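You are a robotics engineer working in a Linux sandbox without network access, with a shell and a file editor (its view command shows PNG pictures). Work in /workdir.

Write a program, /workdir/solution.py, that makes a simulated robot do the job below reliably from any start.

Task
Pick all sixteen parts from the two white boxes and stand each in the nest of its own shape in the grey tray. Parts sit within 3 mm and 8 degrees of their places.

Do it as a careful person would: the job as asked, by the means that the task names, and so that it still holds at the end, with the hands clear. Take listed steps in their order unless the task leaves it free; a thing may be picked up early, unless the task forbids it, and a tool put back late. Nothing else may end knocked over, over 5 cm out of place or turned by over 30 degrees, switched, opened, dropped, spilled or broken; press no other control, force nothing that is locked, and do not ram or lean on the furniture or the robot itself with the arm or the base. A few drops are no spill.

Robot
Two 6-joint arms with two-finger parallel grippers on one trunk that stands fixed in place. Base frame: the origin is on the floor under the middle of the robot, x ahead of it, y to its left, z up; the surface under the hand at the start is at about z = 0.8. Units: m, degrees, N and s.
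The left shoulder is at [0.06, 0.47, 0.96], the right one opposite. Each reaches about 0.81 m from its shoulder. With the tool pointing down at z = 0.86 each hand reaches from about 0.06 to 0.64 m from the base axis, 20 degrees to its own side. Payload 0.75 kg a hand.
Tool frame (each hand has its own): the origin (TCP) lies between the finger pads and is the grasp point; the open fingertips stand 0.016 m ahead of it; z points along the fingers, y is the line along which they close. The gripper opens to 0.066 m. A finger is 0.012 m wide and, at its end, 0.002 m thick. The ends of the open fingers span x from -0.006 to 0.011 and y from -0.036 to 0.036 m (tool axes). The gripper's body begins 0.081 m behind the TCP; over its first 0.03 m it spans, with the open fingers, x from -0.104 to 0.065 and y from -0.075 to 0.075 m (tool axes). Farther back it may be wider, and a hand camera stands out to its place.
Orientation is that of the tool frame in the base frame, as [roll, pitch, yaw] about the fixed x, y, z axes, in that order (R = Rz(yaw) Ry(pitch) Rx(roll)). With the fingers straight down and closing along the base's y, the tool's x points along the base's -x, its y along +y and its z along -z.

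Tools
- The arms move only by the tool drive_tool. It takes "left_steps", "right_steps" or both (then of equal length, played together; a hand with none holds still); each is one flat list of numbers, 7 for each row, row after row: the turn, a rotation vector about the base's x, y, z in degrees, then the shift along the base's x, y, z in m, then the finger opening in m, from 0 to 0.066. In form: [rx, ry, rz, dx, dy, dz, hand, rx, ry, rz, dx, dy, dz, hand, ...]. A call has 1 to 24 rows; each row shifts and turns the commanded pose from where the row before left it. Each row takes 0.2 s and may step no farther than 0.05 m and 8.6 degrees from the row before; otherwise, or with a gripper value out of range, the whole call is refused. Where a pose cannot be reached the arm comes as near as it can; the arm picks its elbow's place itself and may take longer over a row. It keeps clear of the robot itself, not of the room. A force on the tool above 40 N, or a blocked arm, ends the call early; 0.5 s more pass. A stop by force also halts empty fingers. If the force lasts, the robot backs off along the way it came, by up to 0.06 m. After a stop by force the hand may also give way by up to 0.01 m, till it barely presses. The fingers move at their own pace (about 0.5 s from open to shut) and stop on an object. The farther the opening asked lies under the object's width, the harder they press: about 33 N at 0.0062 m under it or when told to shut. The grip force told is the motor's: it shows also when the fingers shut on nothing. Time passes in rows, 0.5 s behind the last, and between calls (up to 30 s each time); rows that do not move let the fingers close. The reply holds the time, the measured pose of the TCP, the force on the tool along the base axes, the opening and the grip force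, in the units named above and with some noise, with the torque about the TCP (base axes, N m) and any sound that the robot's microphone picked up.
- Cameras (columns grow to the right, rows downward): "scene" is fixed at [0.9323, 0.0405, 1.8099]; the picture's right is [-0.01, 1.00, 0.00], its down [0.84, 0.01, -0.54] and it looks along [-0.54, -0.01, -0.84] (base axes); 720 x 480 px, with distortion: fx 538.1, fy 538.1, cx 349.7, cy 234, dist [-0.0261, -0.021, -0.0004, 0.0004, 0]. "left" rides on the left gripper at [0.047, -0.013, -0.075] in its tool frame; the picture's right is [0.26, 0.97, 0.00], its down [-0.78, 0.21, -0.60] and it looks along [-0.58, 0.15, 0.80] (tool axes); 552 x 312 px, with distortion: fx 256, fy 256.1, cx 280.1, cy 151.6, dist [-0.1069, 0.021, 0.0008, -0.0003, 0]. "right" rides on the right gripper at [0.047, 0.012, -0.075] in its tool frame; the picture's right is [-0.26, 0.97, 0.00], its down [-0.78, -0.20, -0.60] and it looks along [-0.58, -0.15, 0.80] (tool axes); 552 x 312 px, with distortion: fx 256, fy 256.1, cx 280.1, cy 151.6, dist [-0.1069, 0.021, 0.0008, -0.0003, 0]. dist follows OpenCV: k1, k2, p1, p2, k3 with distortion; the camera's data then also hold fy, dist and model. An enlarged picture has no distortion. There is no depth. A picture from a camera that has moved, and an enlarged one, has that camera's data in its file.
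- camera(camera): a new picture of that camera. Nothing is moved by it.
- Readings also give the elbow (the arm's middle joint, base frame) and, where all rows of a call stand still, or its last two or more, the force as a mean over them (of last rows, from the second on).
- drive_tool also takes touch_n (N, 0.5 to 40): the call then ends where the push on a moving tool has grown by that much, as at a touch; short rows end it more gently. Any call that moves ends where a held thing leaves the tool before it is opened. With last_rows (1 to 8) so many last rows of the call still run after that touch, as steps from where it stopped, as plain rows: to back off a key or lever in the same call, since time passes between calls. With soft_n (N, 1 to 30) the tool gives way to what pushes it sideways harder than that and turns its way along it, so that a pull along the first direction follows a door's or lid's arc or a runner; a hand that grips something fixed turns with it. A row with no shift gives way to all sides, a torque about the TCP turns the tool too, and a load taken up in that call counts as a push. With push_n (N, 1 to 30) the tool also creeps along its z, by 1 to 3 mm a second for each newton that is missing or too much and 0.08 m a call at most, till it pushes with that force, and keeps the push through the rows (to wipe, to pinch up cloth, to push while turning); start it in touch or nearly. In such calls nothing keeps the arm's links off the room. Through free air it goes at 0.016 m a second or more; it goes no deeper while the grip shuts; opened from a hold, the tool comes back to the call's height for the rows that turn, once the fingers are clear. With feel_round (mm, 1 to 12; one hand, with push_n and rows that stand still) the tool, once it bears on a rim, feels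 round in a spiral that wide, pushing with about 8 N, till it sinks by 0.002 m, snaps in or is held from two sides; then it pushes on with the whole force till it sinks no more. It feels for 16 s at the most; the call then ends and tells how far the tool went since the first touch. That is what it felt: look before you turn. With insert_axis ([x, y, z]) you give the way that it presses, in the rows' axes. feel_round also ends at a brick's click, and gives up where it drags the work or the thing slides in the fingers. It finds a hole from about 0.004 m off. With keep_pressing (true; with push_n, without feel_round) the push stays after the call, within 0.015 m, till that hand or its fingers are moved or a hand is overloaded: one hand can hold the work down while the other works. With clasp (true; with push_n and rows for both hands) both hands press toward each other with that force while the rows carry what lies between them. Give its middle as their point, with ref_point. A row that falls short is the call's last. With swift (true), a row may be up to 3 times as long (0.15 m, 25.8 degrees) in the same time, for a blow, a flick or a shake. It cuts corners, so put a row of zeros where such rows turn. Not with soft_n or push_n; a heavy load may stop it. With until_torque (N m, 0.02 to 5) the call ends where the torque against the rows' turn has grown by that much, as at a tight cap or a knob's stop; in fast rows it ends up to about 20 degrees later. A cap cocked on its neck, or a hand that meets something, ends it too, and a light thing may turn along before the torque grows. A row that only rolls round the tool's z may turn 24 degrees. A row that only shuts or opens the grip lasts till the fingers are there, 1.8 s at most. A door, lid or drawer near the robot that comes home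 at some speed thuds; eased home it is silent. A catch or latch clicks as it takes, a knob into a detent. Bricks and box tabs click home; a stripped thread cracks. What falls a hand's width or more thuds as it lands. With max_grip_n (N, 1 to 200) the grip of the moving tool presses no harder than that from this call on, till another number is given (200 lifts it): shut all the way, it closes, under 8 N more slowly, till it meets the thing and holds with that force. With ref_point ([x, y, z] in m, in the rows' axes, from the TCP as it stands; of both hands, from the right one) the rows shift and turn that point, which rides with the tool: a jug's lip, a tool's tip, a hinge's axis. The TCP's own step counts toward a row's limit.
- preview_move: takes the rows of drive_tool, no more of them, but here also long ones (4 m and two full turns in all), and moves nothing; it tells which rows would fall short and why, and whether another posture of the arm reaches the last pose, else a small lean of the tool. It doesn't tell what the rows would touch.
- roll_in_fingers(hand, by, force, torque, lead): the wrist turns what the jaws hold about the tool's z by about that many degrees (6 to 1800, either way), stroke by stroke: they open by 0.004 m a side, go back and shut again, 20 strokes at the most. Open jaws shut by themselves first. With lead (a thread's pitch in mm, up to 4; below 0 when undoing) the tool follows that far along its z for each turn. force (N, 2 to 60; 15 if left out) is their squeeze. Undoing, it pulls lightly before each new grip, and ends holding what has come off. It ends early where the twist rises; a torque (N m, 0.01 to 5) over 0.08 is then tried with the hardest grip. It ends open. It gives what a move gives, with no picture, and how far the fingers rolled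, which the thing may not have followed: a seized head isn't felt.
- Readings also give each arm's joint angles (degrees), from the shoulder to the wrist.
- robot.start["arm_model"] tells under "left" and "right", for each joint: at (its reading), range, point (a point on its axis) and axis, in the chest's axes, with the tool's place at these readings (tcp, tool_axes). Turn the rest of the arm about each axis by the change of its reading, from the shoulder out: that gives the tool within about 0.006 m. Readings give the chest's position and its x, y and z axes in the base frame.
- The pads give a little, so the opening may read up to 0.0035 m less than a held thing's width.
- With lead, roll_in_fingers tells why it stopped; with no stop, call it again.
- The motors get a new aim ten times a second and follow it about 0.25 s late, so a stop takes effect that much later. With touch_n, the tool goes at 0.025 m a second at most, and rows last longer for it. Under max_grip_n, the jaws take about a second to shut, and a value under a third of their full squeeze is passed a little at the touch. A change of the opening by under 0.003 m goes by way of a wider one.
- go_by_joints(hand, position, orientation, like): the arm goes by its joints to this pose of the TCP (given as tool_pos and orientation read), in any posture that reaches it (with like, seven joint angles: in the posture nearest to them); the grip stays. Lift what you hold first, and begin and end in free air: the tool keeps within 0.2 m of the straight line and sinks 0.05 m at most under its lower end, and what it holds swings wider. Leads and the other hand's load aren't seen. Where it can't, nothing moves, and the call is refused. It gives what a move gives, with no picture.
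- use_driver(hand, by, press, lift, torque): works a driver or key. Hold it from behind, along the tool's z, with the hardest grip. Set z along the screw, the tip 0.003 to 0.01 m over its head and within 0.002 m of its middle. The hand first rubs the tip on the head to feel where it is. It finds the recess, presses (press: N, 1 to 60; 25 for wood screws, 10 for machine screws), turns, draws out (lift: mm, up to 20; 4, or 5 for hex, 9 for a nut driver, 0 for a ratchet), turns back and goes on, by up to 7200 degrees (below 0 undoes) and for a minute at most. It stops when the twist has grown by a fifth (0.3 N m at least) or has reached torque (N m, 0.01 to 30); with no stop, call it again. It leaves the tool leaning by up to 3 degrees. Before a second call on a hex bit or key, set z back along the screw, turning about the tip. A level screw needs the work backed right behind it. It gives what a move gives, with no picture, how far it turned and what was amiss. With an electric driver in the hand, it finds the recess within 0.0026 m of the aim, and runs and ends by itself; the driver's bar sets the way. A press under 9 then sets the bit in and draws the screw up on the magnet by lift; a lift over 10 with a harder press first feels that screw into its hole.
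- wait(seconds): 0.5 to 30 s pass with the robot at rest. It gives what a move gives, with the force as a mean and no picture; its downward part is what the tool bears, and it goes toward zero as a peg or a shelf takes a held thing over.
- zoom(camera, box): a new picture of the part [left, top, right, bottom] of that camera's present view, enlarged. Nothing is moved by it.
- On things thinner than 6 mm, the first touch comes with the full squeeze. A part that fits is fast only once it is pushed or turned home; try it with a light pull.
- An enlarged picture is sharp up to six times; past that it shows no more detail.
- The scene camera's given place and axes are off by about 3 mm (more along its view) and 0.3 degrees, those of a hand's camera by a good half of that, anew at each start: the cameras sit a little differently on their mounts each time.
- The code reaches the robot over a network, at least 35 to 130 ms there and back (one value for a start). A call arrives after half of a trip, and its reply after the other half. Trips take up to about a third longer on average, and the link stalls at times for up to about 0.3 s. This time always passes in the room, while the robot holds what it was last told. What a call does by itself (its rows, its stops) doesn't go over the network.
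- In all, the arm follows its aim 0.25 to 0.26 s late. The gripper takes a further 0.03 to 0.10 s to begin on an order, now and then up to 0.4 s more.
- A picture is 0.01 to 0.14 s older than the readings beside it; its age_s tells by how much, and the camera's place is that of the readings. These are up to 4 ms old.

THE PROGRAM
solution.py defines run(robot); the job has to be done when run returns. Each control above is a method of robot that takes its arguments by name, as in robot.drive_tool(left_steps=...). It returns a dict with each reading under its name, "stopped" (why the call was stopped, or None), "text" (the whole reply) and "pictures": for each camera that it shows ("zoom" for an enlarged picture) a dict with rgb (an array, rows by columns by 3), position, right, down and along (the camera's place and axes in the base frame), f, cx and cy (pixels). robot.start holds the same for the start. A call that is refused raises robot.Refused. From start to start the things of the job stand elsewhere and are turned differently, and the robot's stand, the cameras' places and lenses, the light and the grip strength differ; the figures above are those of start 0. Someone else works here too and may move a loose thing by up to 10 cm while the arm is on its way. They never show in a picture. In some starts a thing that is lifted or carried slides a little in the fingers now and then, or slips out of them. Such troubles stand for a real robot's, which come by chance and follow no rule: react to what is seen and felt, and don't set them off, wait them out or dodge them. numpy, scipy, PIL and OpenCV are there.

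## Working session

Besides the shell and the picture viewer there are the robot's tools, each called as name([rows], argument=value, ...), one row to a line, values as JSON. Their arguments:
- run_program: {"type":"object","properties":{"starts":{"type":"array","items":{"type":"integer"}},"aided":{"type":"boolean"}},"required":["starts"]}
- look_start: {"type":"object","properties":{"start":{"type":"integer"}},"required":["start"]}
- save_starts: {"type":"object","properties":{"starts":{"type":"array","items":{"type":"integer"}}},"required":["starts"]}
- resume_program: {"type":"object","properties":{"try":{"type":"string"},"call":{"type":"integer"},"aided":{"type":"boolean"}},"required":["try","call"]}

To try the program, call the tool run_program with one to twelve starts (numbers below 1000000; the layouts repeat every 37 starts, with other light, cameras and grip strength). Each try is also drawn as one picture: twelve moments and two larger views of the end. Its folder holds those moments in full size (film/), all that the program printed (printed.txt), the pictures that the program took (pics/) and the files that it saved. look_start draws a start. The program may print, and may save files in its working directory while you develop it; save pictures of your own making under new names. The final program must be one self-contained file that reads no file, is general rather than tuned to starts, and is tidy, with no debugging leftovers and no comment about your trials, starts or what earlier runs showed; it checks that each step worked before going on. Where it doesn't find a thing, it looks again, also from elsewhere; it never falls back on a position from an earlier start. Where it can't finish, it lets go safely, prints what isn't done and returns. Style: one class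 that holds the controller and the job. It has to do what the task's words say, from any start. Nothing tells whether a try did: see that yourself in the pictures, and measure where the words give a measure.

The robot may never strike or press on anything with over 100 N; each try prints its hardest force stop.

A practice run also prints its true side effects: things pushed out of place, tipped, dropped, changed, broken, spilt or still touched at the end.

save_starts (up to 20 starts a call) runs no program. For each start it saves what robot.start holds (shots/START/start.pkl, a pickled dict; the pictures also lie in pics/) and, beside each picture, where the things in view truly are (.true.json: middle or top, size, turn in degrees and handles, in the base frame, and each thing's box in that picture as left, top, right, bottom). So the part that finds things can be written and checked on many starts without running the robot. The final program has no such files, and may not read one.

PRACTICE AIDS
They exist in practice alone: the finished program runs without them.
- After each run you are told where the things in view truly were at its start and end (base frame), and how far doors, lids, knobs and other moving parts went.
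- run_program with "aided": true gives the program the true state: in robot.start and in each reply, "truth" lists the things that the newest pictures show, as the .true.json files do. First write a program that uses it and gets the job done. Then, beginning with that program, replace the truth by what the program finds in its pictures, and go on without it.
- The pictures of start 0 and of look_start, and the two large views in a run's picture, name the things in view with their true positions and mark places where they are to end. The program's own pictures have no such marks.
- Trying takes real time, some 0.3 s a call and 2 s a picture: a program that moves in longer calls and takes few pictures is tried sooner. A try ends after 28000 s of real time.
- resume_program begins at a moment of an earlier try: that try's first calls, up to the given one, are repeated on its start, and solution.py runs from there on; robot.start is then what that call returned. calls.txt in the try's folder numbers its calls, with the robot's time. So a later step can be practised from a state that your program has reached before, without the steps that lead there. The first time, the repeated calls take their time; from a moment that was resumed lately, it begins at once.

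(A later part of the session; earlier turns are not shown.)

```bash
cd /workdir && cat src/d_arm.py src/e_plan.py
```

```text
# ---------------------------------------------------------------- arms

SHOULDER = np.array([0.06, 0.47, 0.96])
LINKS = np.array([(0, 0, 0), (59.55, 0, 300), (0, 0, 200), (0, 0, 100), (0, 0, 70), (0, 0, 129.8)]) * MM
UPPER_ARM, FOREARM, HAND = np.linalg.norm(LINKS[1]), LINKS[2:4, 2].sum(), LINKS[4:, 2].sum()
JOINT_RANGE = np.array([(-100, 125), (-70, 65), (30, 160), (-125, 125), (18, 120), (-167, 167)]) * DEG
DEAD_BAND = np.array([0.16, 0.78, 0.42, 0.13, 0.21, 0.15]) * DEG
DROOP = np.array([0, 2.4, 1.3, 0.7, 0.8, 0]) * DEG  # how far a joint hangs below its command, per metre of lever
PARKED = np.array([0, -36, 125, 0, 91, 0]) * DEG
FULLY_OPEN = 66 * MM

# Expected size of an arm's errors: joint offsets, sag per metre of lever, shift of its base, camera mount.
ERROR_SPREAD = np.r_[[0.04] * 6, [0.03] * 6, 0.006, 0.006, 0.002, [0.002] * 3, [0.004] * 3]
SIGHTING_SPREAD = np.r_[[0.8 * MM] * 3, [0.25 * DEG] * 3]

# Sections of a finger (mm): place along the tool's z, span in x, span in y from the pad outward.
FINGER = np.vstack([grid(xs, ys, [z]) for z, xs, ys in (
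    (16, (-1.5, 7.5), (0, 2)), (-3.5, (-9, 13.5), (0, 10)), (-25, (-17.5, 20), (3.5, 18.5)),
    (-52, (-28, 28), (5.5, 27)), (-75, (-20, 20), (7, 27)))]) * MM


def shell(low, high):
    """Points on the surface of a block given in mm."""
    points = grid(*[np.linspace(a, b, round((b - a) / 12) + 1) for a, b in zip(low, high)])
    return points[((points == low) | (points == high)).any(1)] * MM


FINGER_POINTS = np.vstack([FINGER] + [along(a, b, 6 * MM) for a, b in zip(FINGER, FINGER[4:])])
PALM_POINTS = np.vstack([shell((-19, -76, -101), (19, 76, -75)), shell((-37, -22, -135), (31, 22, -101)),
                         shell((-115, -26, -138), (-62, 26, -96))]
                        + [at_height(regular(40, 16), z) * MM for z in range(-240, -134, 15)])
CAMERA_POINTS = shell((39, -27, -96), (65, -1, -70))


def fingers(opening):
    return [solid((FINGER + Y * opening / 2) * (1, side, 1)) for side in (1, -1)]


def hand_points(arm, opening):
    finger = FINGER_POINTS + Y * opening / 2
    return np.vstack([finger, finger * (1, -1, 1), PALM_POINTS, CAMERA_POINTS * (1, arm.side, 1)])


def read_pose(name, reply):
    return pose(Rotation.from_euler("xyz", reply[name + "_orientation"], degrees=True).as_matrix(), reply[name + "_tool_pos"])


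def make_arm(name, side, start):
    return Record(name=name, side=side, shoulder=SHOULDER * (1, side, 1), axes=[-side * Z, Y, Y, -side * Z, Y, -side * Z],
                  mount=inverse(read_pose(name, start)) @ camera_pose(start["pictures"][name]), grey=np.ones(3),
                  errors=np.zeros(len(ERROR_SPREAD)), certainty=np.diag(ERROR_SPREAD ** -2.0),
                  aim=None, opening=FULLY_OPEN, load=None, calibrated=False)


def forward(arm, joints):
    """The nominal tool pose, and the lever that a weight at the tool has about each joint."""
    T, hinges = shift(arm.shoulder), []
    for angle, axis, link in zip(joints, arm.axes, LINKS):
        hinges.append((T[:3, :3] @ axis, T[:3, 3]))
        T = T @ turn(axis * angle) @ shift(link)
    return T, np.array([axis[1] * (T[0, 3] - point[0]) - axis[0] * (T[1, 3] - point[1]) for axis, point in hinges])


def backward(arm, T):
    """The nominal joint angles for a tool pose, or for an array of them. Out of reach the elbow is straight."""
    wrist = T[..., :3, 3] - HAND * T[..., :3, 2] - arm.shoulder
    heading, span = np.arctan2(wrist[..., 1], wrist[..., 0]), np.linalg.norm(wrist, axis=-1)
    elbow = np.arccos(np.clip((span ** 2 - UPPER_ARM ** 2 - FOREARM ** 2) / (2 * UPPER_ARM * FOREARM), -1, 1))
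    upper = np.arccos(wrist[..., 2] / span) - np.arctan2(FOREARM * np.sin(elbow), UPPER_ARM + FOREARM * np.cos(elbow))
    crook = np.arctan2(LINKS[1, 0], LINKS[1, 2])
    x, y, z = T[..., 0, :3], T[..., 1, :3], T[..., 2, :3]
    cos, sin = np.cos(heading)[..., None], np.sin(heading)[..., None]
    x, y = cos * x + sin * y, cos * y - sin * x
    cos, sin = np.cos(upper + elbow)[..., None], np.sin(upper + elbow)[..., None]
    x, z = cos * x - sin * z, cos * z + sin * x
    return np.stack([-arm.side * heading, upper - crook, elbow + crook, -arm.side * np.arctan2(y[..., 2], x[..., 2]),
                     np.arccos(np.clip(z[..., 2], -1, 1)), -arm.side * np.arctan2(z[..., 1], -z[..., 0])], -1)


def command_for(arm, joints):
    """The command that would hold the joints at these readings if they had no friction."""
    return joints - DROOP * forward(arm, joints)[1]


def bend(arm, joints, errors):
    return errors[:6] + errors[6:12] * forward(arm, joints)[1]


def true_pose(arm, joints, errors=None):
    """Where the tool really is at these joint readings."""
    errors = arm.errors if errors is None else errors
    return shift(errors[12:15]) @ forward(arm, joints + bend(arm, joints, errors))[0]


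def joints_for(arm, T):
    """The joint readings at which the tool really has this pose."""
    joints = backward(arm, shift(-arm.errors[12:15]) @ T)
    return joints - bend(arm, joints - bend(arm, joints, arm.errors), arm.errors)


def lens(arm, errors=None):
    """The hand camera's pose in the tool's frame."""
    errors = arm.errors if errors is None else errors
    return arm.mount @ motion(errors[15:], np.zeros(3))


def learn_errors(arm, camera):
    """Improve the arm's error model with the pose that its camera is found to have."""
    def miss(errors):
        return difference(camera, true_pose(arm, arm.joints, errors) @ lens(arm, errors)) / SIGHTING_SPREAD

    errors = arm.errors
    for _ in range(3):
        left = miss(errors)
        jacobian = np.stack([(left - miss(errors + nudge)) / 1e-5 for nudge in 1e-5 * np.eye(len(errors))], 1)
        certainty = arm.certainty + jacobian.T @ jacobian
        errors = errors + np.linalg.solve(certainty, jacobian.T @ left + arm.certainty @ (arm.errors - errors))
    arm.errors, arm.certainty = errors, certainty


def strain(arm, poses, leeway=0.0):
    """How awkward tool poses are for the arm; infinite where it cannot take them."""
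    joints = backward(arm, poses)
    possible = ((joints > JOINT_RANGE[:, 0] - leeway) & (joints < JOINT_RANGE[:, 1] + leeway)).all(-1) & (poses[..., 2, 2] < -0.3)
    cost = (np.arccos(np.clip(-poses[..., 2, 2], -1, 1)) / (16 * DEG)) ** 2 + 3 * ramp(joints[..., 2], 50 * DEG, 30 * DEG)
    return np.where(possible, cost + (joints[..., 3] / (50 * DEG)) ** 2 + (joints[..., 5] / (110 * DEG)) ** 4, np.inf)


def lookout(arm, point, lean, sway, roll):
    """A tool pose at a point, or as near to it as the arm comes, leaning outward and sideways."""
    outward = unit((point - arm.shoulder) * (1, 1, 0))
    attitude = turn(aligning(X, outward)) @ turn(X * sway * DEG) @ turn(Y * (180 - lean) * DEG) @ turn(Z * roll * DEG)
    poses = np.array([shift(point - outward * back) @ attitude for back in np.arange(0, 0.4, 0.01)])
    return poses[np.isfinite(strain(arm, poses)).argmax()]


# ---------------------------------------------------------------- planning

RISE = 56 * MM
LONGEST_ROW = (0.05, 8.6 * DEG)
PAD_X = 2.5 * MM
FINGER_GAPS = ((7 * MM, 0), (4.5 * MM, 1.5), (3 * MM, 4))


def make_grips(shape):
    """The ways of holding a part near its top: the tool's pose in the part's frame, the width and a cost."""
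    grips = []
    for angle, middle, width, cost in shape.pinches:
        for facing in (-90, 90) if shape.turns % 2 else (90,):
            for lean in (0, 15, -15, 30, -30, 45, -45, 60, -60, 90, -90):
                height = 0 if abs(lean) == 90 else shape.height / 2 - 7 * MM
                pad = shift(np.r_[np.array(middle) * MM, height]) @ turn(Z * (angle + facing) * DEG) @ turn(Y * (180 + lean) * DEG)
                grips += [Record(pose=pad @ shift((-PAD_X, 0, -bite * MM)), width=width * MM, cost=cost + extra)
                          for bite, extra in ((9, 0), (13, 5))]
    return grips


GRIPS = {kind: make_grips(shape) for kind, shape in KINDS.items()}


def raised(T, height):
    """A tool pose drawn up by a height, along the faces of its pads."""
    up = Z - T[2, 1] * T[:3, 1]
    return shift(up * height / max(up[2], 0.7)) @ T


def crowding(arm, T, opening, bodies):
    """The cost of coming down to a tool pose, by how near the hand, but for its very tips, passes to other things."""
    hand = np.minimum(hand_points(arm, opening), (1, 1, 12 * MM))
    points = np.vstack([apply(raised(T, height), hand) for height in np.linspace(0, RISE, 4)])
    room = min(distances(points, bodies, 12 * MM).min(), points[:, 2].min() - BENCH_Z)
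    return np.inf if room < -3 * MM else 30 * (max(10 * MM - room, 0) / (9 * MM)) ** 2


def best_hold(arm, grip, poses, costs, bodies):
    """Of a part's possible poses, the one that is best held with a grip, and the opening to use there."""
    best = Record(cost=np.inf)
    for index in np.argsort(costs):
        for gap, extra in FINGER_GAPS:
            if costs[index] + extra < best.cost:
                opening = grip.width + 2 * gap
                cost = costs[index] + extra + crowding(arm, poses[index] @ grip.pose, opening, bodies)
                if cost < best.cost:
                    best = Record(cost=cost, index=index, pose=poses[index], opening=opening)
    return best


def twins(shape, poses):
    return (np.array(poses)[:, None] @ shape.symmetries).reshape(-1, 4, 4)


def hold_strain(arm, tools, leeway=0.0):
    return np.maximum(strain(arm, tools, leeway), strain(arm, shift(Z * RISE) @ tools, leeway))


def plan_move(cell, arms, part, goals, bodies, limit=np.inf):
    """The cheapest way for one hand to take a part to one of some goal poses, or None above the cost limit."""
    starts, ends, grips = twins(part.shape, [part.pose]), twins(part.shape, goals), GRIPS[part.kind]
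    holds = np.array([grip.pose for grip in grips])[:, None]
    options = []
    for arm in arms:
        taking, leaving = hold_strain(arm, starts @ holds), hold_strain(arm, ends @ holds)
        for failed in cell.failures:
            taking += 12 * (abs((starts @ holds - failed) * (1, 1, 1, 25)).max((2, 3)) < 0.4)
        options += [(grip.cost + a.min() + b.min(), arm, grip, a, b) for grip, a, b in zip(grips, taking, leaving)]
    best = None
    for bound, arm, grip, taking, leaving in sorted(options, key=lambda option: option[0]):
        if bound >= limit:
            break
        start = best_hold(arm, grip, starts, taking, bodies)
        if grip.cost + start.cost + leaving.min() < limit:
            end = best_hold(arm, grip, ends, leaving, bodies)
            if grip.cost + start.cost + end.cost < limit:
                limit = grip.cost + start.cost + end.cost
                best = Record(cost=limit, arm=arm, part=part, grip=grip, start=start, end=end, nest=None)
    return best


def plan_nesting(cell, arms, part, bodies, limit=np.inf):
    nests = free_nests(cell, part.kind)
    move = plan_move(cell, arms, part, [seat(cell.tray, nest) for nest in nests], bodies, limit) if nests else None
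    if move:
        move.nest = nests[move.end.index // len(part.shape.symmetries)]
    return move


def free_spots(cell, bodies, near, count):
    """Clear places on the bench or in a box, a little apart, in the order of their distance from some points."""
    spots = apply(cell.bench, grid(np.arange(0.04, 0.25, 0.01), np.arange(0.06, BENCH_SIZE[1] - 0.06, 0.01), [12 * MM]))
    room = distances(spots, bodies, 55 * MM)
    spots, room = spots[room > 32 * MM], room[room > 32 * MM]
    chosen = []
    for spot in spots[np.argsort(np.linalg.norm(spots[:, None] - near, axis=2).mean(1) - 2 * room)]:
        if len(chosen) < count and all(np.linalg.norm(spot - other) > 0.07 for other in chosen):
            chosen.append(spot)
    return chosen


def resting(cell, shape, spot, rotation):
    T = shift(spot) @ rotation
    return shift(Z * (floor_height(cell, spot) - lowest(shape, T))) @ T


def plan_staging(cell, arms, part, bodies, limit):
    """A move to a clear place from which the part, held afresh by either hand, gets to its nest."""
    near = [part.pose[:3, 3]] + 2 * [seat(cell.tray, nest)[:3, 3] for nest in free_nests(cell, part.kind)]
    rotations = attitudes(part.shape, "standing", 30 * DEG)
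    if tilt(part.pose) > 50 * DEG:
        rotations += attitudes(part.shape, "lying", 30 * DEG)
    best = None
    for spot in free_spots(cell, bodies, near, 6):
        for rotation in rotations:
            staged = Record(kind=part.kind, shape=part.shape, pose=resting(cell, part.shape, spot, rotation))
            first = plan_move(cell, arms, part, [staged.pose], bodies, limit)
            second = first and plan_nesting(cell, arms, staged, bodies, limit - first.cost)
            if second:
                best, limit = first, first.cost + second.cost - 0.5
    return best


def plan_next(cell, arms):
    """The easiest move that is left: straight to a nest, or by way of a clear place where that is much easier."""
    best = None
    for part in cell.parts:
        best = plan_nesting(cell, arms, part, obstacles(cell, part), best.cost if best else np.inf) or best
    if best and best.cost < 14:
        return best
    for part in [best.part] if best else cell.parts:
        move = plan_staging(cell, arms, part, obstacles(cell, part), best.cost - 12 if best else np.inf)
        if move:
            return move
    return best


def paced(arm, aims, pace):
    """Steps of the commanded pose, one for each row, that pass through joint commands at a share of full speed."""
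    def steps_through(commands):
        poses = [forward(arm, command)[0] for command in commands]
        steps = np.array([difference(after, before) for before, after in zip(poses, poses[1:])])
        return steps, (np.linalg.norm(steps.reshape(-1, 2, 3), axis=2) / LONGEST_ROW).max(1) + 1e-6

    marks = np.r_[0, np.cumsum(steps_through(aims)[1])]
    count = int(marks[-1] / (0.7 * pace))
    speeds = np.r_[0.4, np.ones(count), 0.6, 0.25] if count else np.ones(1)
    times = np.r_[0, np.cumsum(speeds)] / speeds.sum() * marks[-1]
    steps, shares = steps_through(np.transpose([np.interp(times, marks, angles) for angles in np.transpose(aims)]))
    splits = np.ceil(shares + 0.01).astype(int)
    return np.repeat(steps / splits[:, None], splits, 0)


def straight(arm, a, b):
    """Joint readings along the straight line between two tool poses, without the first."""
    twist = difference(b, a)
    count = int(max(np.linalg.norm(twist[:3]) / (15 * MM), np.linalg.norm(twist[3:]) / (5 * DEG))) + 1
    return [joints_for(arm, motion(twist * i / count, a[:3, 3]) @ a) for i in range(1, count + 1)]


def swing(arm, a, b):
    """Joint readings along an even turn of the joints between two tool poses, at an evenly changing height."""
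    first, last = joints_for(arm, a), joints_for(arm, b)
    count = int(abs((last - first) * (1, 1, 1, 0.6, 0.6, 0.3)).max() / (2.5 * DEG)) + 1
    path = []
    for share in np.arange(1, count + 1) / count:
        T = true_pose(arm, first + share * (last - first))
        T[2, 3] = a[2, 3] + share * (b[2, 3] - a[2, 3])
        path.append(joints_for(arm, T))
    return path


def plan_route(arm, target, points, bodies):
    """A low route of joint readings to a tool pose that keeps points in the tool's frame off the bodies."""
    here = true_pose(arm, arm.joints)
    retreats = [np.array(way) * MM for way in ((0, 0, 0), (-70, 0, 0), (-50, 70, 0), (-140, 0, 0))]
    detours = [(3 * up + np.linalg.norm(a) + np.linalg.norm(b), a + up * Z, b + up * Z)
               for up in (0, 14 * MM, 40 * MM, 90 * MM) for a in retreats for b in retreats]
    wanted = min([16 * MM] + [distances(apply(T, points), bodies, 16 * MM).min() + 8 * MM for T in (here, target)])
    best = (np.inf, None)
    for length, out, back in sorted(detours, key=lambda detour: detour[0]):
        if length >= best[0]:
            break
        a, b = shift(out) @ here, shift(back) @ target
        path = straight(arm, here, a) + swing(arm, a, b) + straight(arm, b, target)
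        room = np.array([distances(apply(true_pose(arm, joints), points), bodies, wanted).min() for joints in path])
        beyond = np.maximum(JOINT_RANGE[:, 0] - path, path - JOINT_RANGE[:, 1]).max() - 6 * DEG
        cost = length + 1000 * np.square(wanted - room).sum() + 10 * max(beyond, 0)
        if cost < best[0]:
            best = cost, path
    return best[1]
```

```bash
cd /workdir && cat src/f_job.py
```

```text
# ---------------------------------------------------------------- the job

# Views of the tray for calibrating an arm: height of the tool, then its lean, sway and roll in degrees.
CALIBRATION_VIEWS = ((0.97, 10, 0, 0), (0.93, 0, -12, 70), (0.91, 28, 0, 140), (0.90, -8, 0, 0), (0.92, 15, 12, -80))

# Expected shift and turn of the tray as a hand sees it, of a part on the bench, and of a part in the tool's frame.
TRAY_SPREAD = np.r_[np.array([2, 2, 0.3]) * MM, np.array([0.1, 0.1, 0.15]) * DEG]
PART_SPREAD = np.r_[np.array([20, 20, 0.5]) * MM, np.array([0.15, 0.15, 20]) * DEG]
LOAD_SPREAD = np.r_[np.array([2, 2, 0.5]) * MM, np.array([0.5, 1, 5]) * DEG]


class Job:
    """The controller of both arms and the job. A step that fails raises RuntimeError and leads to a new survey."""

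    def __init__(self, robot):
        self.robot = robot
        self.arms = [make_arm("left", 1, robot.start), make_arm("right", -1, robot.start)]
        self.scene_camera = camera_pose(robot.start["pictures"]["scene"])
        self.scene = None
        self.cell = Record(tray=None, bench=None, boxes=[], parts=[], filled=set(), failures=[], phantoms=[])
        self.read(robot.start)
        for arm in self.arms:
            arm.aim = command_for(arm, arm.joints)

    # ------------------------------------------------------------ moving

    def read(self, reply):
        for arm in self.arms:
            arm.joints = backward(arm, read_pose(arm.name, reply))
            arm.width = reply[arm.name + "_width"]

    def drive(self, arm, path, pace, learning):
        """Follow a path of joint readings, leading each joint by its dead band.

        The robot does not report its command. The estimate of it takes up a share (learning) of what the move missed.
        """
        aims, expected = [arm.aim], command_for(arm, arm.joints)
        lead = np.clip(arm.aim - expected, -DEAD_BAND, DEAD_BAND)
        for before, after in zip([arm.joints] + path, path):
            lead = np.clip(lead + 8 * (after - before), -DEAD_BAND, DEAD_BAND)
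            aims.append(command_for(arm, after) + lead)
            expected = np.clip(expected, aims[-1] - DEAD_BAND, aims[-1] + DEAD_BAND)
        reply = self.play(arm, paced(arm, aims, pace))
        arm.aim = aims[-1] + (1 if "out of reach" in reply["text"] else learning) * (command_for(arm, arm.joints) - expected)

    def play(self, arm, steps):
        rows = np.c_[steps[:, 3:] / DEG, steps[:, :3], np.full(len(steps), arm.opening)]
        for first in range(0, len(rows), 24):
            reply = self.robot.drive_tool(**{arm.name + "_steps": rows[first:first + 24].ravel().tolist()})
            self.read(reply)
            if reply["stopped"]:
                arm.aim = command_for(arm, arm.joints)
                raise RuntimeError(f"the {arm.name} arm was stopped ({reply['stopped']})")
        return reply

    def set_fingers(self, arm, opening):
        arm.opening = min(opening, FULLY_OPEN)
        self.play(arm, np.zeros((2, 6)))

    def steer(self, arm, target, pace=0.4, pressing=False):
        """Go straight to a tool pose nearby."""
        if strain(arm, target, 9 * DEG) == np.inf:
            raise RuntimeError(f"the {arm.name} arm cannot reach far enough")
        self.drive(arm, straight(arm, true_pose(arm, arm.joints), target), pace, 0 if pressing else 0.3)

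    def travel(self, arm, target):
        """Go round all known things to a tool pose."""
        points = hand_points(arm, max(arm.width, arm.opening))
        if arm.load:
            points = np.vstack([points, apply(arm.load.held, arm.load.shape.skin)])
        self.drive(arm, plan_route(arm, target, points, [] if self.cell.bench is None else obstacles(self.cell)), 1, 0.5)

    def park(self, but=None):
        for arm in self.arms:
            if arm is not but and abs(arm.joints - PARKED).max() > 8 * DEG:
                self.travel(arm, true_pose(arm, PARKED))

    # ------------------------------------------------------------ looking

    def zoom(self, centre, half):
        """An enlarged scene view of a patch of the bench, or None if it lies outside the picture."""
        corners = centre + grid((-half[0], half[0]), (-half[1], half[1]), (-22 * MM, 26 * MM))
        pixels = np.clip(project(self.scene, corners), 0, self.scene.size)
        if np.ptp(pixels, axis=0).min() < 20:
            return None
        reply = self.robot.zoom(camera="scene", box=np.r_[pixels.min(0), pixels.max(0)].tolist())
        return make_view(reply["pictures"]["zoom"], self.scene_camera, self.scene.grey)

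    def hand_view(self, arm):
        """A new view of the hand's camera, with the fingers that block some of it."""
        tool = true_pose(arm, arm.joints)
        view = make_view(self.robot.camera(camera=arm.name)["pictures"][arm.name], tool @ lens(arm), arm.grey)
        view.fingers = placed(tool, fingers(arm.width))
        return view

    def locate_tray(self):
        """Find the tray; the first time, correct the scene camera's pose so that the tray lies flat on the bench."""
        cell = self.cell
        for _ in range(3):
            self.scene = make_view(self.robot.camera(camera="scene")["pictures"]["scene"], self.scene_camera)
            for guess in ([] if cell.tray is None else [cell.tray]) + [spot_tray(self.scene)]:
                view = self.zoom(guess[:3, 3], abs(guess[:2, :2]) @ TRAY_SIZE[:2] / 2)
                seated = [body for nest in cell.filled for body in placed(seat(guess, nest), KINDS[NESTS[nest][0]].bodies)]
                tray = view and search_tray(view, guess, seated, 24)
                if tray is not None:
                    level = motion(np.r_[0, 0, 0, aligning(tray[:3, 2], Z)], self.scene_camera[:3, 3])
                    if cell.tray is None:
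                        correction = shift(Z * (TRAY_Z - (level @ tray)[2, 3])) @ level
                        self.scene_camera = self.scene.camera = view.camera = correction @ self.scene_camera
                        guess = correction @ tray
                    else:
                        guess = shift(np.r_[tray[:2, 3], TRAY_Z]) @ pose((level @ tray)[:3, :3])
                    cell.tray = fit(view, lambda T: nest_edges(view, T, seated), guess, LEVEL, (6, 4, 3, 2), signed=True)
                    self.scene.grey = view.grey = tray_tint(view, cell.tray, seated)
                    return view
        raise RuntimeError("the tray was not found")

    def locate_furniture(self):
        cell = self.cell
        if cell.bench is None:
            cell.bench = spot_outline(self.scene, BENCH_EDGES, shift(np.r_[cell.tray[:2, 3] - (0.16, 0.59), BENCH_Z]), 0.15)
        cell.boxes = [spot_outline(self.scene, BOX_EDGES, cell.bench @ shift((0.15, y, 0)), 0.11, np.arange(-8, 9, 2) * DEG)
                      for y in (0.28, 0.905)]

    def survey(self):
        """Find the tray, the furniture, the filled nests and the loose parts with the scene camera."""
        cell = self.cell
        self.park()
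        view = self.locate_tray()
        self.locate_furniture()
        cell.filled = {nest for nest in range(len(NESTS)) if is_seated(view, cell.tray, nest, [])}
        cell.parts, self.views = [], []
        if missing_kinds(cell, []):
            for centre in apply(cell.bench, grid((0.115, 0.385), np.arange(0.085, BENCH_SIZE[1], 0.21), [TRAY_SIZE[2]])):
                view = self.zoom(centre, (0.16, 0.135))
                if view:
                    self.add_view(view, centre + SEED_STEP * grid(range(-4, 5), range(-3, 4), [0]))
            cell.parts = find_parts(cell, self.views)

    def add_view(self, view, seeds):
        view.seeds = seeds[in_picture(view, project(view, seeds))]
        if len(view.seeds):
            self.views.append(view)

    def calibrate(self, arm):
        """Learn where the hand really is from a few looks at the tray."""
        cell = self.cell
        self.park(but=arm)
        sightings = 0
        for height, lean, sway, roll in CALIBRATION_VIEWS:
            point = np.r_[cell.tray[:2, 3] + (0, 0.05 * arm.side), height]
            self.travel(arm, lookout(arm, point, lean, sway, roll))
            view = self.hand_view(arm)
            screens = view.fingers + part_bodies(cell)
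            tray = search_tray(view, cell.tray, screens, 32 if sightings else 56)
            if tray is not None:
                learn_errors(arm, cell.tray @ inverse(tray) @ view.camera)
                if not sightings:
                    arm.grey = tray_tint(view, tray, screens)
                sightings += 1
        if sightings < 2:
            raise RuntimeError(f"the {arm.name} hand did not see the tray")
        arm.calibrated = True

    def see_part(self, arm, part, window):
        """Update a loose part's pose from the hand's camera."""
        view = self.hand_view(arm)
        screens = view.fingers + [body for body in obstacles(self.cell, part)
                                  if hidden(part.pose[None, :3, 3], view.camera[:3, 3], [body], 35 * MM)[0]]
        spread = PART_SPREAD if tilt(part.pose) < 5 * DEG else np.r_[PART_SPREAD[:3], UNBOUND[3:]]
        guesses = [motion(np.r_[0, 0, 0, Z * yaw * DEG], part.pose[:3, 3]) @ part.pose for yaw in (0, -8, 8)]
        match = match_part(view, part.shape, guesses, window, spread, screens, prior=part.pose)
        if match.score < 0.5:
            self.cell.phantoms.append(part)
            raise RuntimeError(f"the {part.kind} is not where it was seen")
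        part.pose = nearest_twin(part.shape, match.pose, part.pose)

    def see_load(self, arm, view):
        """Update the pose of the held part in the tool's frame."""
        load, pads = arm.load, 9 * MM * Z
        if arm.width < 8 * MM:
            raise RuntimeError(f"the {load.kind} is not in the fingers")
        view = Record(**{**vars(view), "camera": lens(arm)})
        screens = fingers(arm.width)
        match = match_part(view, load.shape, [load.held], 3 * MM, LOAD_SPREAD, screens, prior=load.held, pivot=pads)
        if match.score < 0.68:
            guesses = [motion(np.r_[0, 0, slide * MM, 0, pitch * DEG, yaw * DEG], pads) @ load.held
                       for slide, pitch, yaw in grid((0, 6), (0, -10, 10, -22, 22), (0, -15, 15, -30, 30))]
            moved = match_part(view, load.shape, guesses, 6 * MM, 3 * LOAD_SPREAD, screens, keep=6, pivot=pads)
            match = moved if moved.evidence > 1.25 * match.evidence else match
        if match.score < 0.4:
            raise RuntimeError(f"the {load.kind} is not seen in the fingers")
        load.held = nearest_twin(load.shape, match.pose, load.held)

    def see_tray(self, arm, view, tray, nest):
        """The tray's pose as the hand sees it near a nest, given where it was seen before."""
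        screens = view.fingers + part_bodies(self.cell)
        if arm.load:
            screens += placed(true_pose(arm, arm.joints) @ arm.load.held, arm.load.shape.bodies)
        seen = fit(view, lambda T: nest_edges(view, T, screens), tray, TRAY_SPREAD, (10, 7, 5, 3, 2.5, 2.5),
                   pivot=(tray @ NESTS[nest][1])[:3, 3], signed=True)
        count, support = tray_support(view, seen, screens)
        if count > 25 and support < 0.35:
            raise RuntimeError("the tray is not where it was seen")
        return seen if count * support > 10 else tray

    # ------------------------------------------------------------ handling

    def pick(self, move):
        arm, part, grip = move.arm, move.part, move.grip
        part.pose, arm.opening = move.start.pose, move.start.opening
        self.travel(arm, raised(part.pose @ grip.pose, RISE))
        self.see_part(arm, part, 12 * MM)
        self.cell.failures.append(part.pose @ grip.pose)
        for _ in range(4):
            self.steer(arm, raised(part.pose @ grip.pose, 20 * MM))
            self.see_part(arm, part, 4 * MM)
            miss = (inverse(raised(part.pose @ grip.pose, 20 * MM)) @ true_pose(arm, arm.joints))[:3, 3]
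            if abs(miss[1]) < (arm.opening - grip.width) / 5:
                break
        for _ in range(3):
            self.steer(arm, part.pose @ grip.pose, 0.25)
            miss = np.linalg.norm(difference(part.pose @ grip.pose, true_pose(arm, arm.joints))[:3])
            if miss < 2.5 * MM:
                break
        if miss > 6 * MM:
            raise RuntimeError(f"the fingers did not get round the {part.kind}")
        part.held = inverse(true_pose(arm, arm.joints)) @ part.pose
        self.cell.parts = [other for other in self.cell.parts if other is not part]
        arm.load = part
        self.set_fingers(arm, 0)
        self.steer(arm, shift(Z * RISE) @ true_pose(arm, arm.joints))
        self.see_load(arm, self.hand_view(arm))
        self.cell.failures.pop()

    def carry(self, arm, goals):
        """Bring the held part over the handiest of some goal poses, and return that choice."""
        load = arm.load
        grip, ends = Record(pose=inverse(load.held), width=arm.width + 2 * MM), twins(load.shape, goals)
        end = best_hold(arm, grip, ends, hold_strain(arm, ends @ grip.pose, 5 * DEG), obstacles(self.cell))
        if end.cost == np.inf:
            raise RuntimeError(f"the {load.kind} cannot be put down there as it is held")
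        self.travel(arm, shift(Z * RISE) @ end.pose @ grip.pose)
        return end

    def release(self, arm, opening):
        self.set_fingers(arm, opening)
        arm.load = None
        self.steer(arm, raised(true_pose(arm, arm.joints), RISE))

    def insert(self, arm, nest):
        """Line the held part up just over its nest, lower it in, let go and check that it stands there."""
        cell, load = self.cell, arm.load
        end = self.carry(arm, [seat(cell.tray, nest)])
        foot = -Z * np.sign(end.pose[2, 2]) * load.shape.height / 2
        tray = cell.tray
        for attempt in range(24):
            view = self.hand_view(arm)
            self.see_load(arm, view)
            tray = self.see_tray(arm, view, tray, nest)
            part = true_pose(arm, arm.joints) @ load.held
            goal = nearest_twin(load.shape, seat(tray, nest), part)
            miss, askew = apply(part, foot) - apply(goal, foot), np.linalg.norm(difference(part, goal)[3:])
            gap = miss[2] - NEST_DEPTH
            if gap > 8 * MM or np.linalg.norm(miss[:2]) > (0.9 + 0.03 * attempt) * MM or askew > 2 * DEG:
                self.steer(arm, shift(Z * (NEST_DEPTH + 4 * MM)) @ goal @ inverse(load.held))
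                continue
            self.steer(arm, shift(-Z * (gap + 9 * MM) - miss * (0.5, 0.5, 0)) @ true_pose(arm, arm.joints), 0.15, pressing=True)
            if apply(true_pose(arm, arm.joints) @ load.held, foot)[2] < tray[2, 3] - 4.5 * MM:
                break
            self.steer(arm, shift(Z * 4 * MM) @ true_pose(arm, arm.joints))
        else:
            raise RuntimeError(f"the {load.kind} did not go into its nest")
        tool = true_pose(arm, arm.joints)
        room = apply(tool, hand_points(arm, end.opening))[:, 2].min() - tray[2, 3] - 2 * MM
        self.steer(arm, shift(-Z * min(room, (tool @ load.held - goal)[2, 3])) @ tool, 0.15, pressing=True)
        self.release(arm, end.opening)
        cell.filled.add(nest)
        view = self.hand_view(arm)
        if not is_seated(view, self.see_tray(arm, view, tray, nest), nest, view.fingers):
            raise RuntimeError(f"the {load.kind} is not seen standing in its nest")

    def set_down(self, arm, goals):
        """Put the held part down on the bench in one of some poses."""
        load = arm.load
        end = self.carry(arm, goals)
        self.see_load(arm, self.hand_view(arm))
        self.steer(arm, shift(Z * 8 * MM) @ end.pose @ inverse(load.held))
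        self.steer(arm, shift(-Z * 2.5 * MM) @ end.pose @ inverse(load.held), 0.15, pressing=True)
        self.release(arm, end.opening)
        load.pose = end.pose
        self.cell.parts.append(load)
        self.see_part(arm, load, 8 * MM)

    def transfer(self, move):
        self.park(but=move.arm)
        self.pick(move)
        if move.nest is None:
            self.set_down(move.arm, [move.end.pose])
        else:
            self.insert(move.arm, move.nest)

    def free_hands(self):
        """Put down whatever is still held and draw the hands up."""
        for arm in self.arms:
            tool = true_pose(arm, arm.joints)
            if arm.load and arm.width < 8 * MM:
                arm.load = None
            if tool[2, 3] < BENCH_Z + 0.09:
                self.steer(arm, raised(tool, BENCH_Z + 0.1 - tool[2, 3]))
            if arm.load:
                shape = arm.load.shape
                rotations = attitudes(shape, "standing", 30 * DEG) + attitudes(shape, "lying", 30 * DEG)
                spots = free_spots(self.cell, obstacles(self.cell), [tool[:3, 3]], 8)
                self.set_down(arm, [resting(self.cell, shape, spot, R) for spot in spots for R in rotations])

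    # ------------------------------------------------------------ the whole job

    def work(self):
        """One round: survey the bench and seat the parts that were found. Tells whether the survey found all seated."""
        cell = self.cell
        self.free_hands()
        self.survey()
        if len(cell.filled) == len(NESTS):
            return True
        for arm in self.arms:
            if not arm.calibrated:
                self.calibrate(arm)
        for _ in range(3 * len(cell.parts)):
            move = plan_next(cell, self.arms)
            if move is None:
                break
            self.transfer(move)
        return False

    def run(self):
        most, fruitless = 0, 0
        while fruitless < 3:
            try:
                if self.work():
                    print("All sixteen parts stand in their nests.")
                    return
            except (RuntimeError, self.robot.Refused) as trouble:
                print(f"Looking again, because {trouble}.")
            fruitless = 0 if len(self.cell.filled) > most else fruitless + 1
            most = max(most, len(self.cell.filled))
        self.free_hands()
        self.park()
        print("Not done. Empty nests:", ", ".join(kind for nest, (kind, _) in enumerate(NESTS) if nest not in self.cell.filled))


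def run(robot):
    Job(robot).run()
```

```bash
cd /workdir && cat build.sh dev/debug_tail.py dev/ed.py dev/L dev/replay.py dev/lib.py; ls dev runs | head -120
```

```text
#!/bin/bash
# ./build.sh        -> final solution.py ; ./build.sh N -> with logging, stops after N transfers
cd /workdir; cat src/[a-z]_*.py > solution.py
[ -n "$1" ] && sed "s/stop=LIMIT/stop=$1/" dev/debug_tail.py >> solution.py
python3 -c "import runpy; runpy.run_path('solution.py')" && wc -l solution.py


# ======== development only
import pickle as _pk, time as _tm, traceback as _tb, os as _os
cv2.setNumThreads(1)
np.set_printoptions(suppress=True, linewidth=200, precision=1)
_D = Record(calls=[], t=0.0, truth=None, log=None, stop=LIMIT, t0=_tm.process_time(), n=0, fits=None, recent=[], found=[], cache=[], hook=None)
def _log(*a):
    s = f"[{len(_D.calls)} {_D.t:.0f}s c{_tm.process_time()-_D.t0:.0f}] " + " ".join(f"{x:.2f}" if isinstance(x, (float, np.floating)) else str(x) for x in a)
    if _D.log: _D.log.write(s + "\n"); _D.log.flush()
class _Rec:
    def __init__(s, r): s.r, s.start, s.Refused = r, r.start, r.Refused
    def __getattr__(s, name):
        def f(**kw):
            r = getattr(s.r, name)(**kw)
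            c = dict(r); c["pictures"] = {k: {a: b for a, b in p.items() if a != "rgb"} for k, p in (r.get("pictures") or {}).items()}
            _D.calls.append((name, kw, c)); _D.t = r.get("time_s", _D.t)
            if r.get("pictures"): _D.truth = r.get("truth")
            if name == "drive_tool":
                if r["stopped"] or any(not l.startswith(("left_", "right_", "chest", "time_s")) and "joints allow" not in l for l in r["text"].split("\n")): _log("  REPLY", r["stopped"], [l for l in r["text"].split("\n") if not l.startswith(("left_", "right_", "chest", "time_s")) and "joints allow" not in l])
                _D.last = r
            return r
        return f
def _d(A, B): d = difference(A, B); return np.r_[d[:3] / MM, d[3:] / DEG]
def _wrap(owner, name, after=None, before=None):
    old = getattr(owner, name) if owner else globals()[name]
    def new(*a, **k):
        b = before(*a, **k) if before else None
        try: r = old(*a, **k)
        except RuntimeError as e:
            if not getattr(e, "seen", 0): _log("FAIL", name, e, _sc()); e.seen = 1
            raise
        if after: after(r, b, *a, **k)
        return r
    setattr(owner, name, new) if owner else globals().__setitem__(name, new)
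def _sc():
    s = '/'.join(f'{100*f.score:.0f}' for f in _D.recent[-2:]); _D.recent = []; return s
def _mp(r, b, *a, **k):
    _D.fits = r; _D.recent = _D.recent[-1:] + [r]
    if _D.hook: _D.hook("match", r, a, k)
_wrap(None, "match_part", _mp)
_wrap(None, "tray_support", lambda r, b, *a: (setattr(_D, "sup", r), _D.hook and _D.hook("tray", r, a, {})))
_wrap(None, "learn_errors", lambda r, b, arm, cam: _log("calib", arm.name, b, _D.sup[0], _D.sup[1]), lambda arm, cam: _d(cam, true_pose(arm, arm.joints) @ lens(arm)))
_wrap(None, "is_seated", lambda r, b, view, tray, nest, s: (r or nest in _D.job.cell.filled) and _log("  seated", nest, NESTS[nest][0], r, _sc(), _d(_D.fits.pose, seat(tray, nest))[[0, 1, 5]]))
_wrap(Job, "survey", lambda r, b, s: _log("SURVEY tray", s.cell.tray[:2, 3] / MM, "filled", len(s.cell.filled), "; ".join(f"{p.kind[:5]} {p.pose[0,3]/MM:.0f},{p.pose[1,3]/MM:.0f} t{tilt(p.pose)/DEG:.0f} s{p.score*100:.0f}" for p in s.cell.parts), "MISSING", missing_kinds(s.cell, s.cell.parts)))
def _tr(s, m):
    _D.n += 1
    if _D.n > _D.stop: raise SystemExit
    _log("MOVE", m.arm.name, m.part.kind, m.part.pose[:2, 3] / MM, "nest", m.nest, "w", round(m.grip.width / MM), "cost", m.start.cost, m.end.cost, "lean", [round(tilt(e.pose @ m.grip.pose) / DEG) for e in (m.start, m.end)], "q5", [round(backward(m.arm, e.pose @ m.grip.pose)[5] / DEG) for e in (m.start, m.end)])
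_wrap(Job, "transfer", None, _tr)
_wrap(Job, "see_part", lambda r, b, s, arm, p, w: _log("  part", _sc(), _d(p.pose, b)), lambda s, arm, p, w: p.pose)
_wrap(Job, "see_load", lambda r, b, s, arm, *a: _log("  load", _sc(), _d(arm.load.held, b), "w", arm.width / MM), lambda s, arm, *a: arm.load.held)
def _st(r, b, s, arm, view, tray, nest):
    x = ""
    if arm.load:
        P = true_pose(arm, arm.joints) @ arm.load.held; G = nearest_twin(arm.load.shape, seat(r, nest), P); f = shift(-Z * np.sign(P[2, 2]) * arm.load.shape.height / 2)
        x = f"miss {_d(P @ f, G @ f) - [0, 0, 16, 0, 0, 0]}"; _D.goal = G @ f, f
    _log("  tray", _D.sup[0], _D.sup[1], _d(seat(r, nest), seat(tray, nest))[[0, 1, 2, 5]], x)
_wrap(Job, "see_tray", _st)
def _sr(r, b, s, arm, target, pace=0.4, pressing=False):
    if pressing and hasattr(_D, "goal"): _log("  PRESS", _d(true_pose(arm, arm.joints) @ arm.load.held @ _D.goal[1], _D.goal[0]) - [0, 0, 16, 0, 0, 0], "F", _D.last[arm.name + "_ft_force"])
    else: _log("  steer", _d(true_pose(arm, arm.joints), target))
_wrap(Job, "steer", _sr)
_wrap(Job, "travel", lambda r, b, s, arm, target: _log("  travel", _d(true_pose(arm, arm.joints), target)))
_fp = find_parts
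def find_parts(*a):
    r = [Record(**p, shape=KINDS[p["kind"]]) for p in _D.cache.pop(0)] if _D.cache else _fp(*a)
    _D.found.append([{k: v for k, v in vars(p).items() if k != "shape"} for p in r]); _D.recent = []
    return r
for _n in ("work", "pick", "insert", "set_down"): _wrap(Job, _n)
def run(robot):
    _D.log = _D.log or open("log.txt", "w")
    try:
        _D.job = Job(_Rec(robot)); _D.job.run()
    except SystemExit: pass
    finally:
        if not _D.hook: _pk.dump((robot.start, _D.calls, _D.found), open("out.pkl", "wb"))
        _log("END")
def sub(f,*pairs):
    p='/workdir/'+f; s=open(p).read()
    for a,b in zip(pairs[::2],pairs[1::2]):
        assert s.count(a)==1,(s.count(a),a); s=s.replace(a,b)
    open(p,'w').write(s)
def redef(f,name,text):
    """replace a function or method by name"""
    import re
    p='/workdir/'+f; s=open(p).read(); m=re.search(r'^( *)def '+name+r'\(',s,re.M); ind=m.group(1)
    e=re.compile(r'\n+(?=\n {0,%d}[^ \n])|\n*\Z'%len(ind)).search(s,m.end())
    open(p,'w').write(s[:m.start()]+text.strip('\n')+s[e.start():])
#!/bin/bash
awk -F'[[ ]' -v a=$2 -v b=$3 '$2>=a && $2<=b' /workdir/runs/$1/log.txt | sed -E 's/ [0-9]+s c[0-9]+\]//; s/ +/ /g' | cut -c1-${4:-170}
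"""replay.py RUN call [call...] : replays a logged run with its own solution.py and draws what was fitted at these picture calls"""
import sys,pickle,runpy,glob,cv2,numpy as np,os
run=sys.argv[1]; want=[int(a) for a in sys.argv[2:]]; d=f'/workdir/runs/{run}'
st,calls,found=pickle.load(open(d+'/out.pkl','rb')); G={'__name__':'x'}; exec(compile(open(os.environ.get('SRC',d+'/solution.py')).read(),'solution.py','exec'),G)
D=G['_D']; ims={}; files=iter(sorted([f for f in glob.glob(d+'/pics/*.png') if not os.path.basename(f).startswith('000')],key=lambda f:int(os.path.basename(f).split('_')[0])))
class R:
    start=st; Refused=KeyError; i=0
    def __getattr__(s,name):
        def f(**kw):
            if s.i>=max(want): raise SystemExit
            n,k,r=calls[s.i]; s.i+=1; assert n==name,(s.i,n,name); r=dict(r)
            r['pictures']={c:{**p,'rgb':cv2.imread(next(files))[:,:,::-1].copy()} for c,p in r['pictures'].items()}
            return r
        return f
def dots(im,px,col):
    for a in px:
        if abs(a).max()<5e3: cv2.circle(im,tuple(int(round(x*16)) for x in a),14,col,-1,cv2.LINE_AA,4)
def hook(kind,r,a,k):
    n=len(D.calls)
    if n not in want: return
    v=a[0]; im=ims.setdefault(n,(255*(v.rgb[:,:,::-1]/255.)**.8).astype(np.uint8).copy())
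    if kind=='match' and r and im.shape==v.rgb.shape: dots(im,G['image_edges'](v,r.pose,G['visible_edges'](v,a[1],r.pose,a[5] if len(a)>5 else ())[0])[1],(0,255,0))
    if kind=='tray' and r[0]: dots(im,G['image_edges'](v,a[1],G['nest_edges'](*a))[1],(0,0,255))
    cv2.putText(im,str(n),(3,im.shape[0]-5),0,.6,(255,0,255),2)
D.hook=hook; D.cache=found; D.log=open('/tmp/replay.txt','w'); G['run'](R())
L=list(ims.values()); n=2 if len(L)<7 else 3
h=max(i.shape[0] for i in L); w=max(i.shape[1] for i in L); L=[cv2.copyMakeBorder(i,0,h-i.shape[0],0,w-i.shape[1],0) for i in L]; L+=[L[0]*0]*(-len(L)%n)
cv2.imwrite('/workdir/view/a.png',np.vstack([np.hstack(L[i:i+n]) for i in range(0,len(L),n)]))
import glob,pickle,json,time
for _f in sorted(glob.glob('/workdir/src/[a-z]_*.py')): exec(compile(open(_f).read(),_f,'exec'))
np.set_printoptions(suppress=True,linewidth=200,precision=2)
def dots(im,px,col=(0,255,0),k=1):
    for a in px:
        if abs(a).max()<5e3: cv2.circle(im,tuple(int(round(x*16)) for x in (a+.5)*k-.5),12,col,-1,cv2.LINE_AA,4)
def bgr(v,k=1): return cv2.resize(v.rgb[:,:,::-1].astype(np.uint8),None,fx=k,fy=k,interpolation=cv2.INTER_CUBIC)
def sheet(ims,n,f='/workdir/view/a.png'):
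    h=max(i.shape[0] for i in ims); w=max(i.shape[1] for i in ims)
    ims=[cv2.copyMakeBorder(i,0,h-i.shape[0],0,w-i.shape[1],0) for i in ims]; ims+=[ims[0]*0]*(-len(ims)%n)
    cv2.imwrite(f,np.vstack([np.hstack(ims[i:i+n]) for i in range(0,len(ims),n)]))
def truth(i): return json.load(open(f'/workdir/shots/{i%37}/pics/000_scene.true.json'))['things']
dev:
L
cal.pkl
common.py
corners.pkl
debug_tail.py
ed.py
exp_survey.py
frames.pkl
kin.py
lib.py
replay.py
rim.py
scenecal.pkl
stats.py
survey.py
t1.py
t10.py
t11.py
t12.py
t13.py
t14.py
t15.py
t16.py
t17.py
t2.py
t3.py
t4.py
t5.py
t6.py
t7.py
t8.py
t9.py
vis0.py

runs:
002_start1
004_start0
005_start14
006_start14
007_start7
008_start1
008_start12
008_start20
008_start23
008_start28
008_start31
008_start35
008_start37
008_start4
008_start5
008_start6
008_start9
009_start7
010_start7
011_start7
012_start7
012_start9
013_start0
013_start2
013_start3
013_start7
013_start8
013_start9
```

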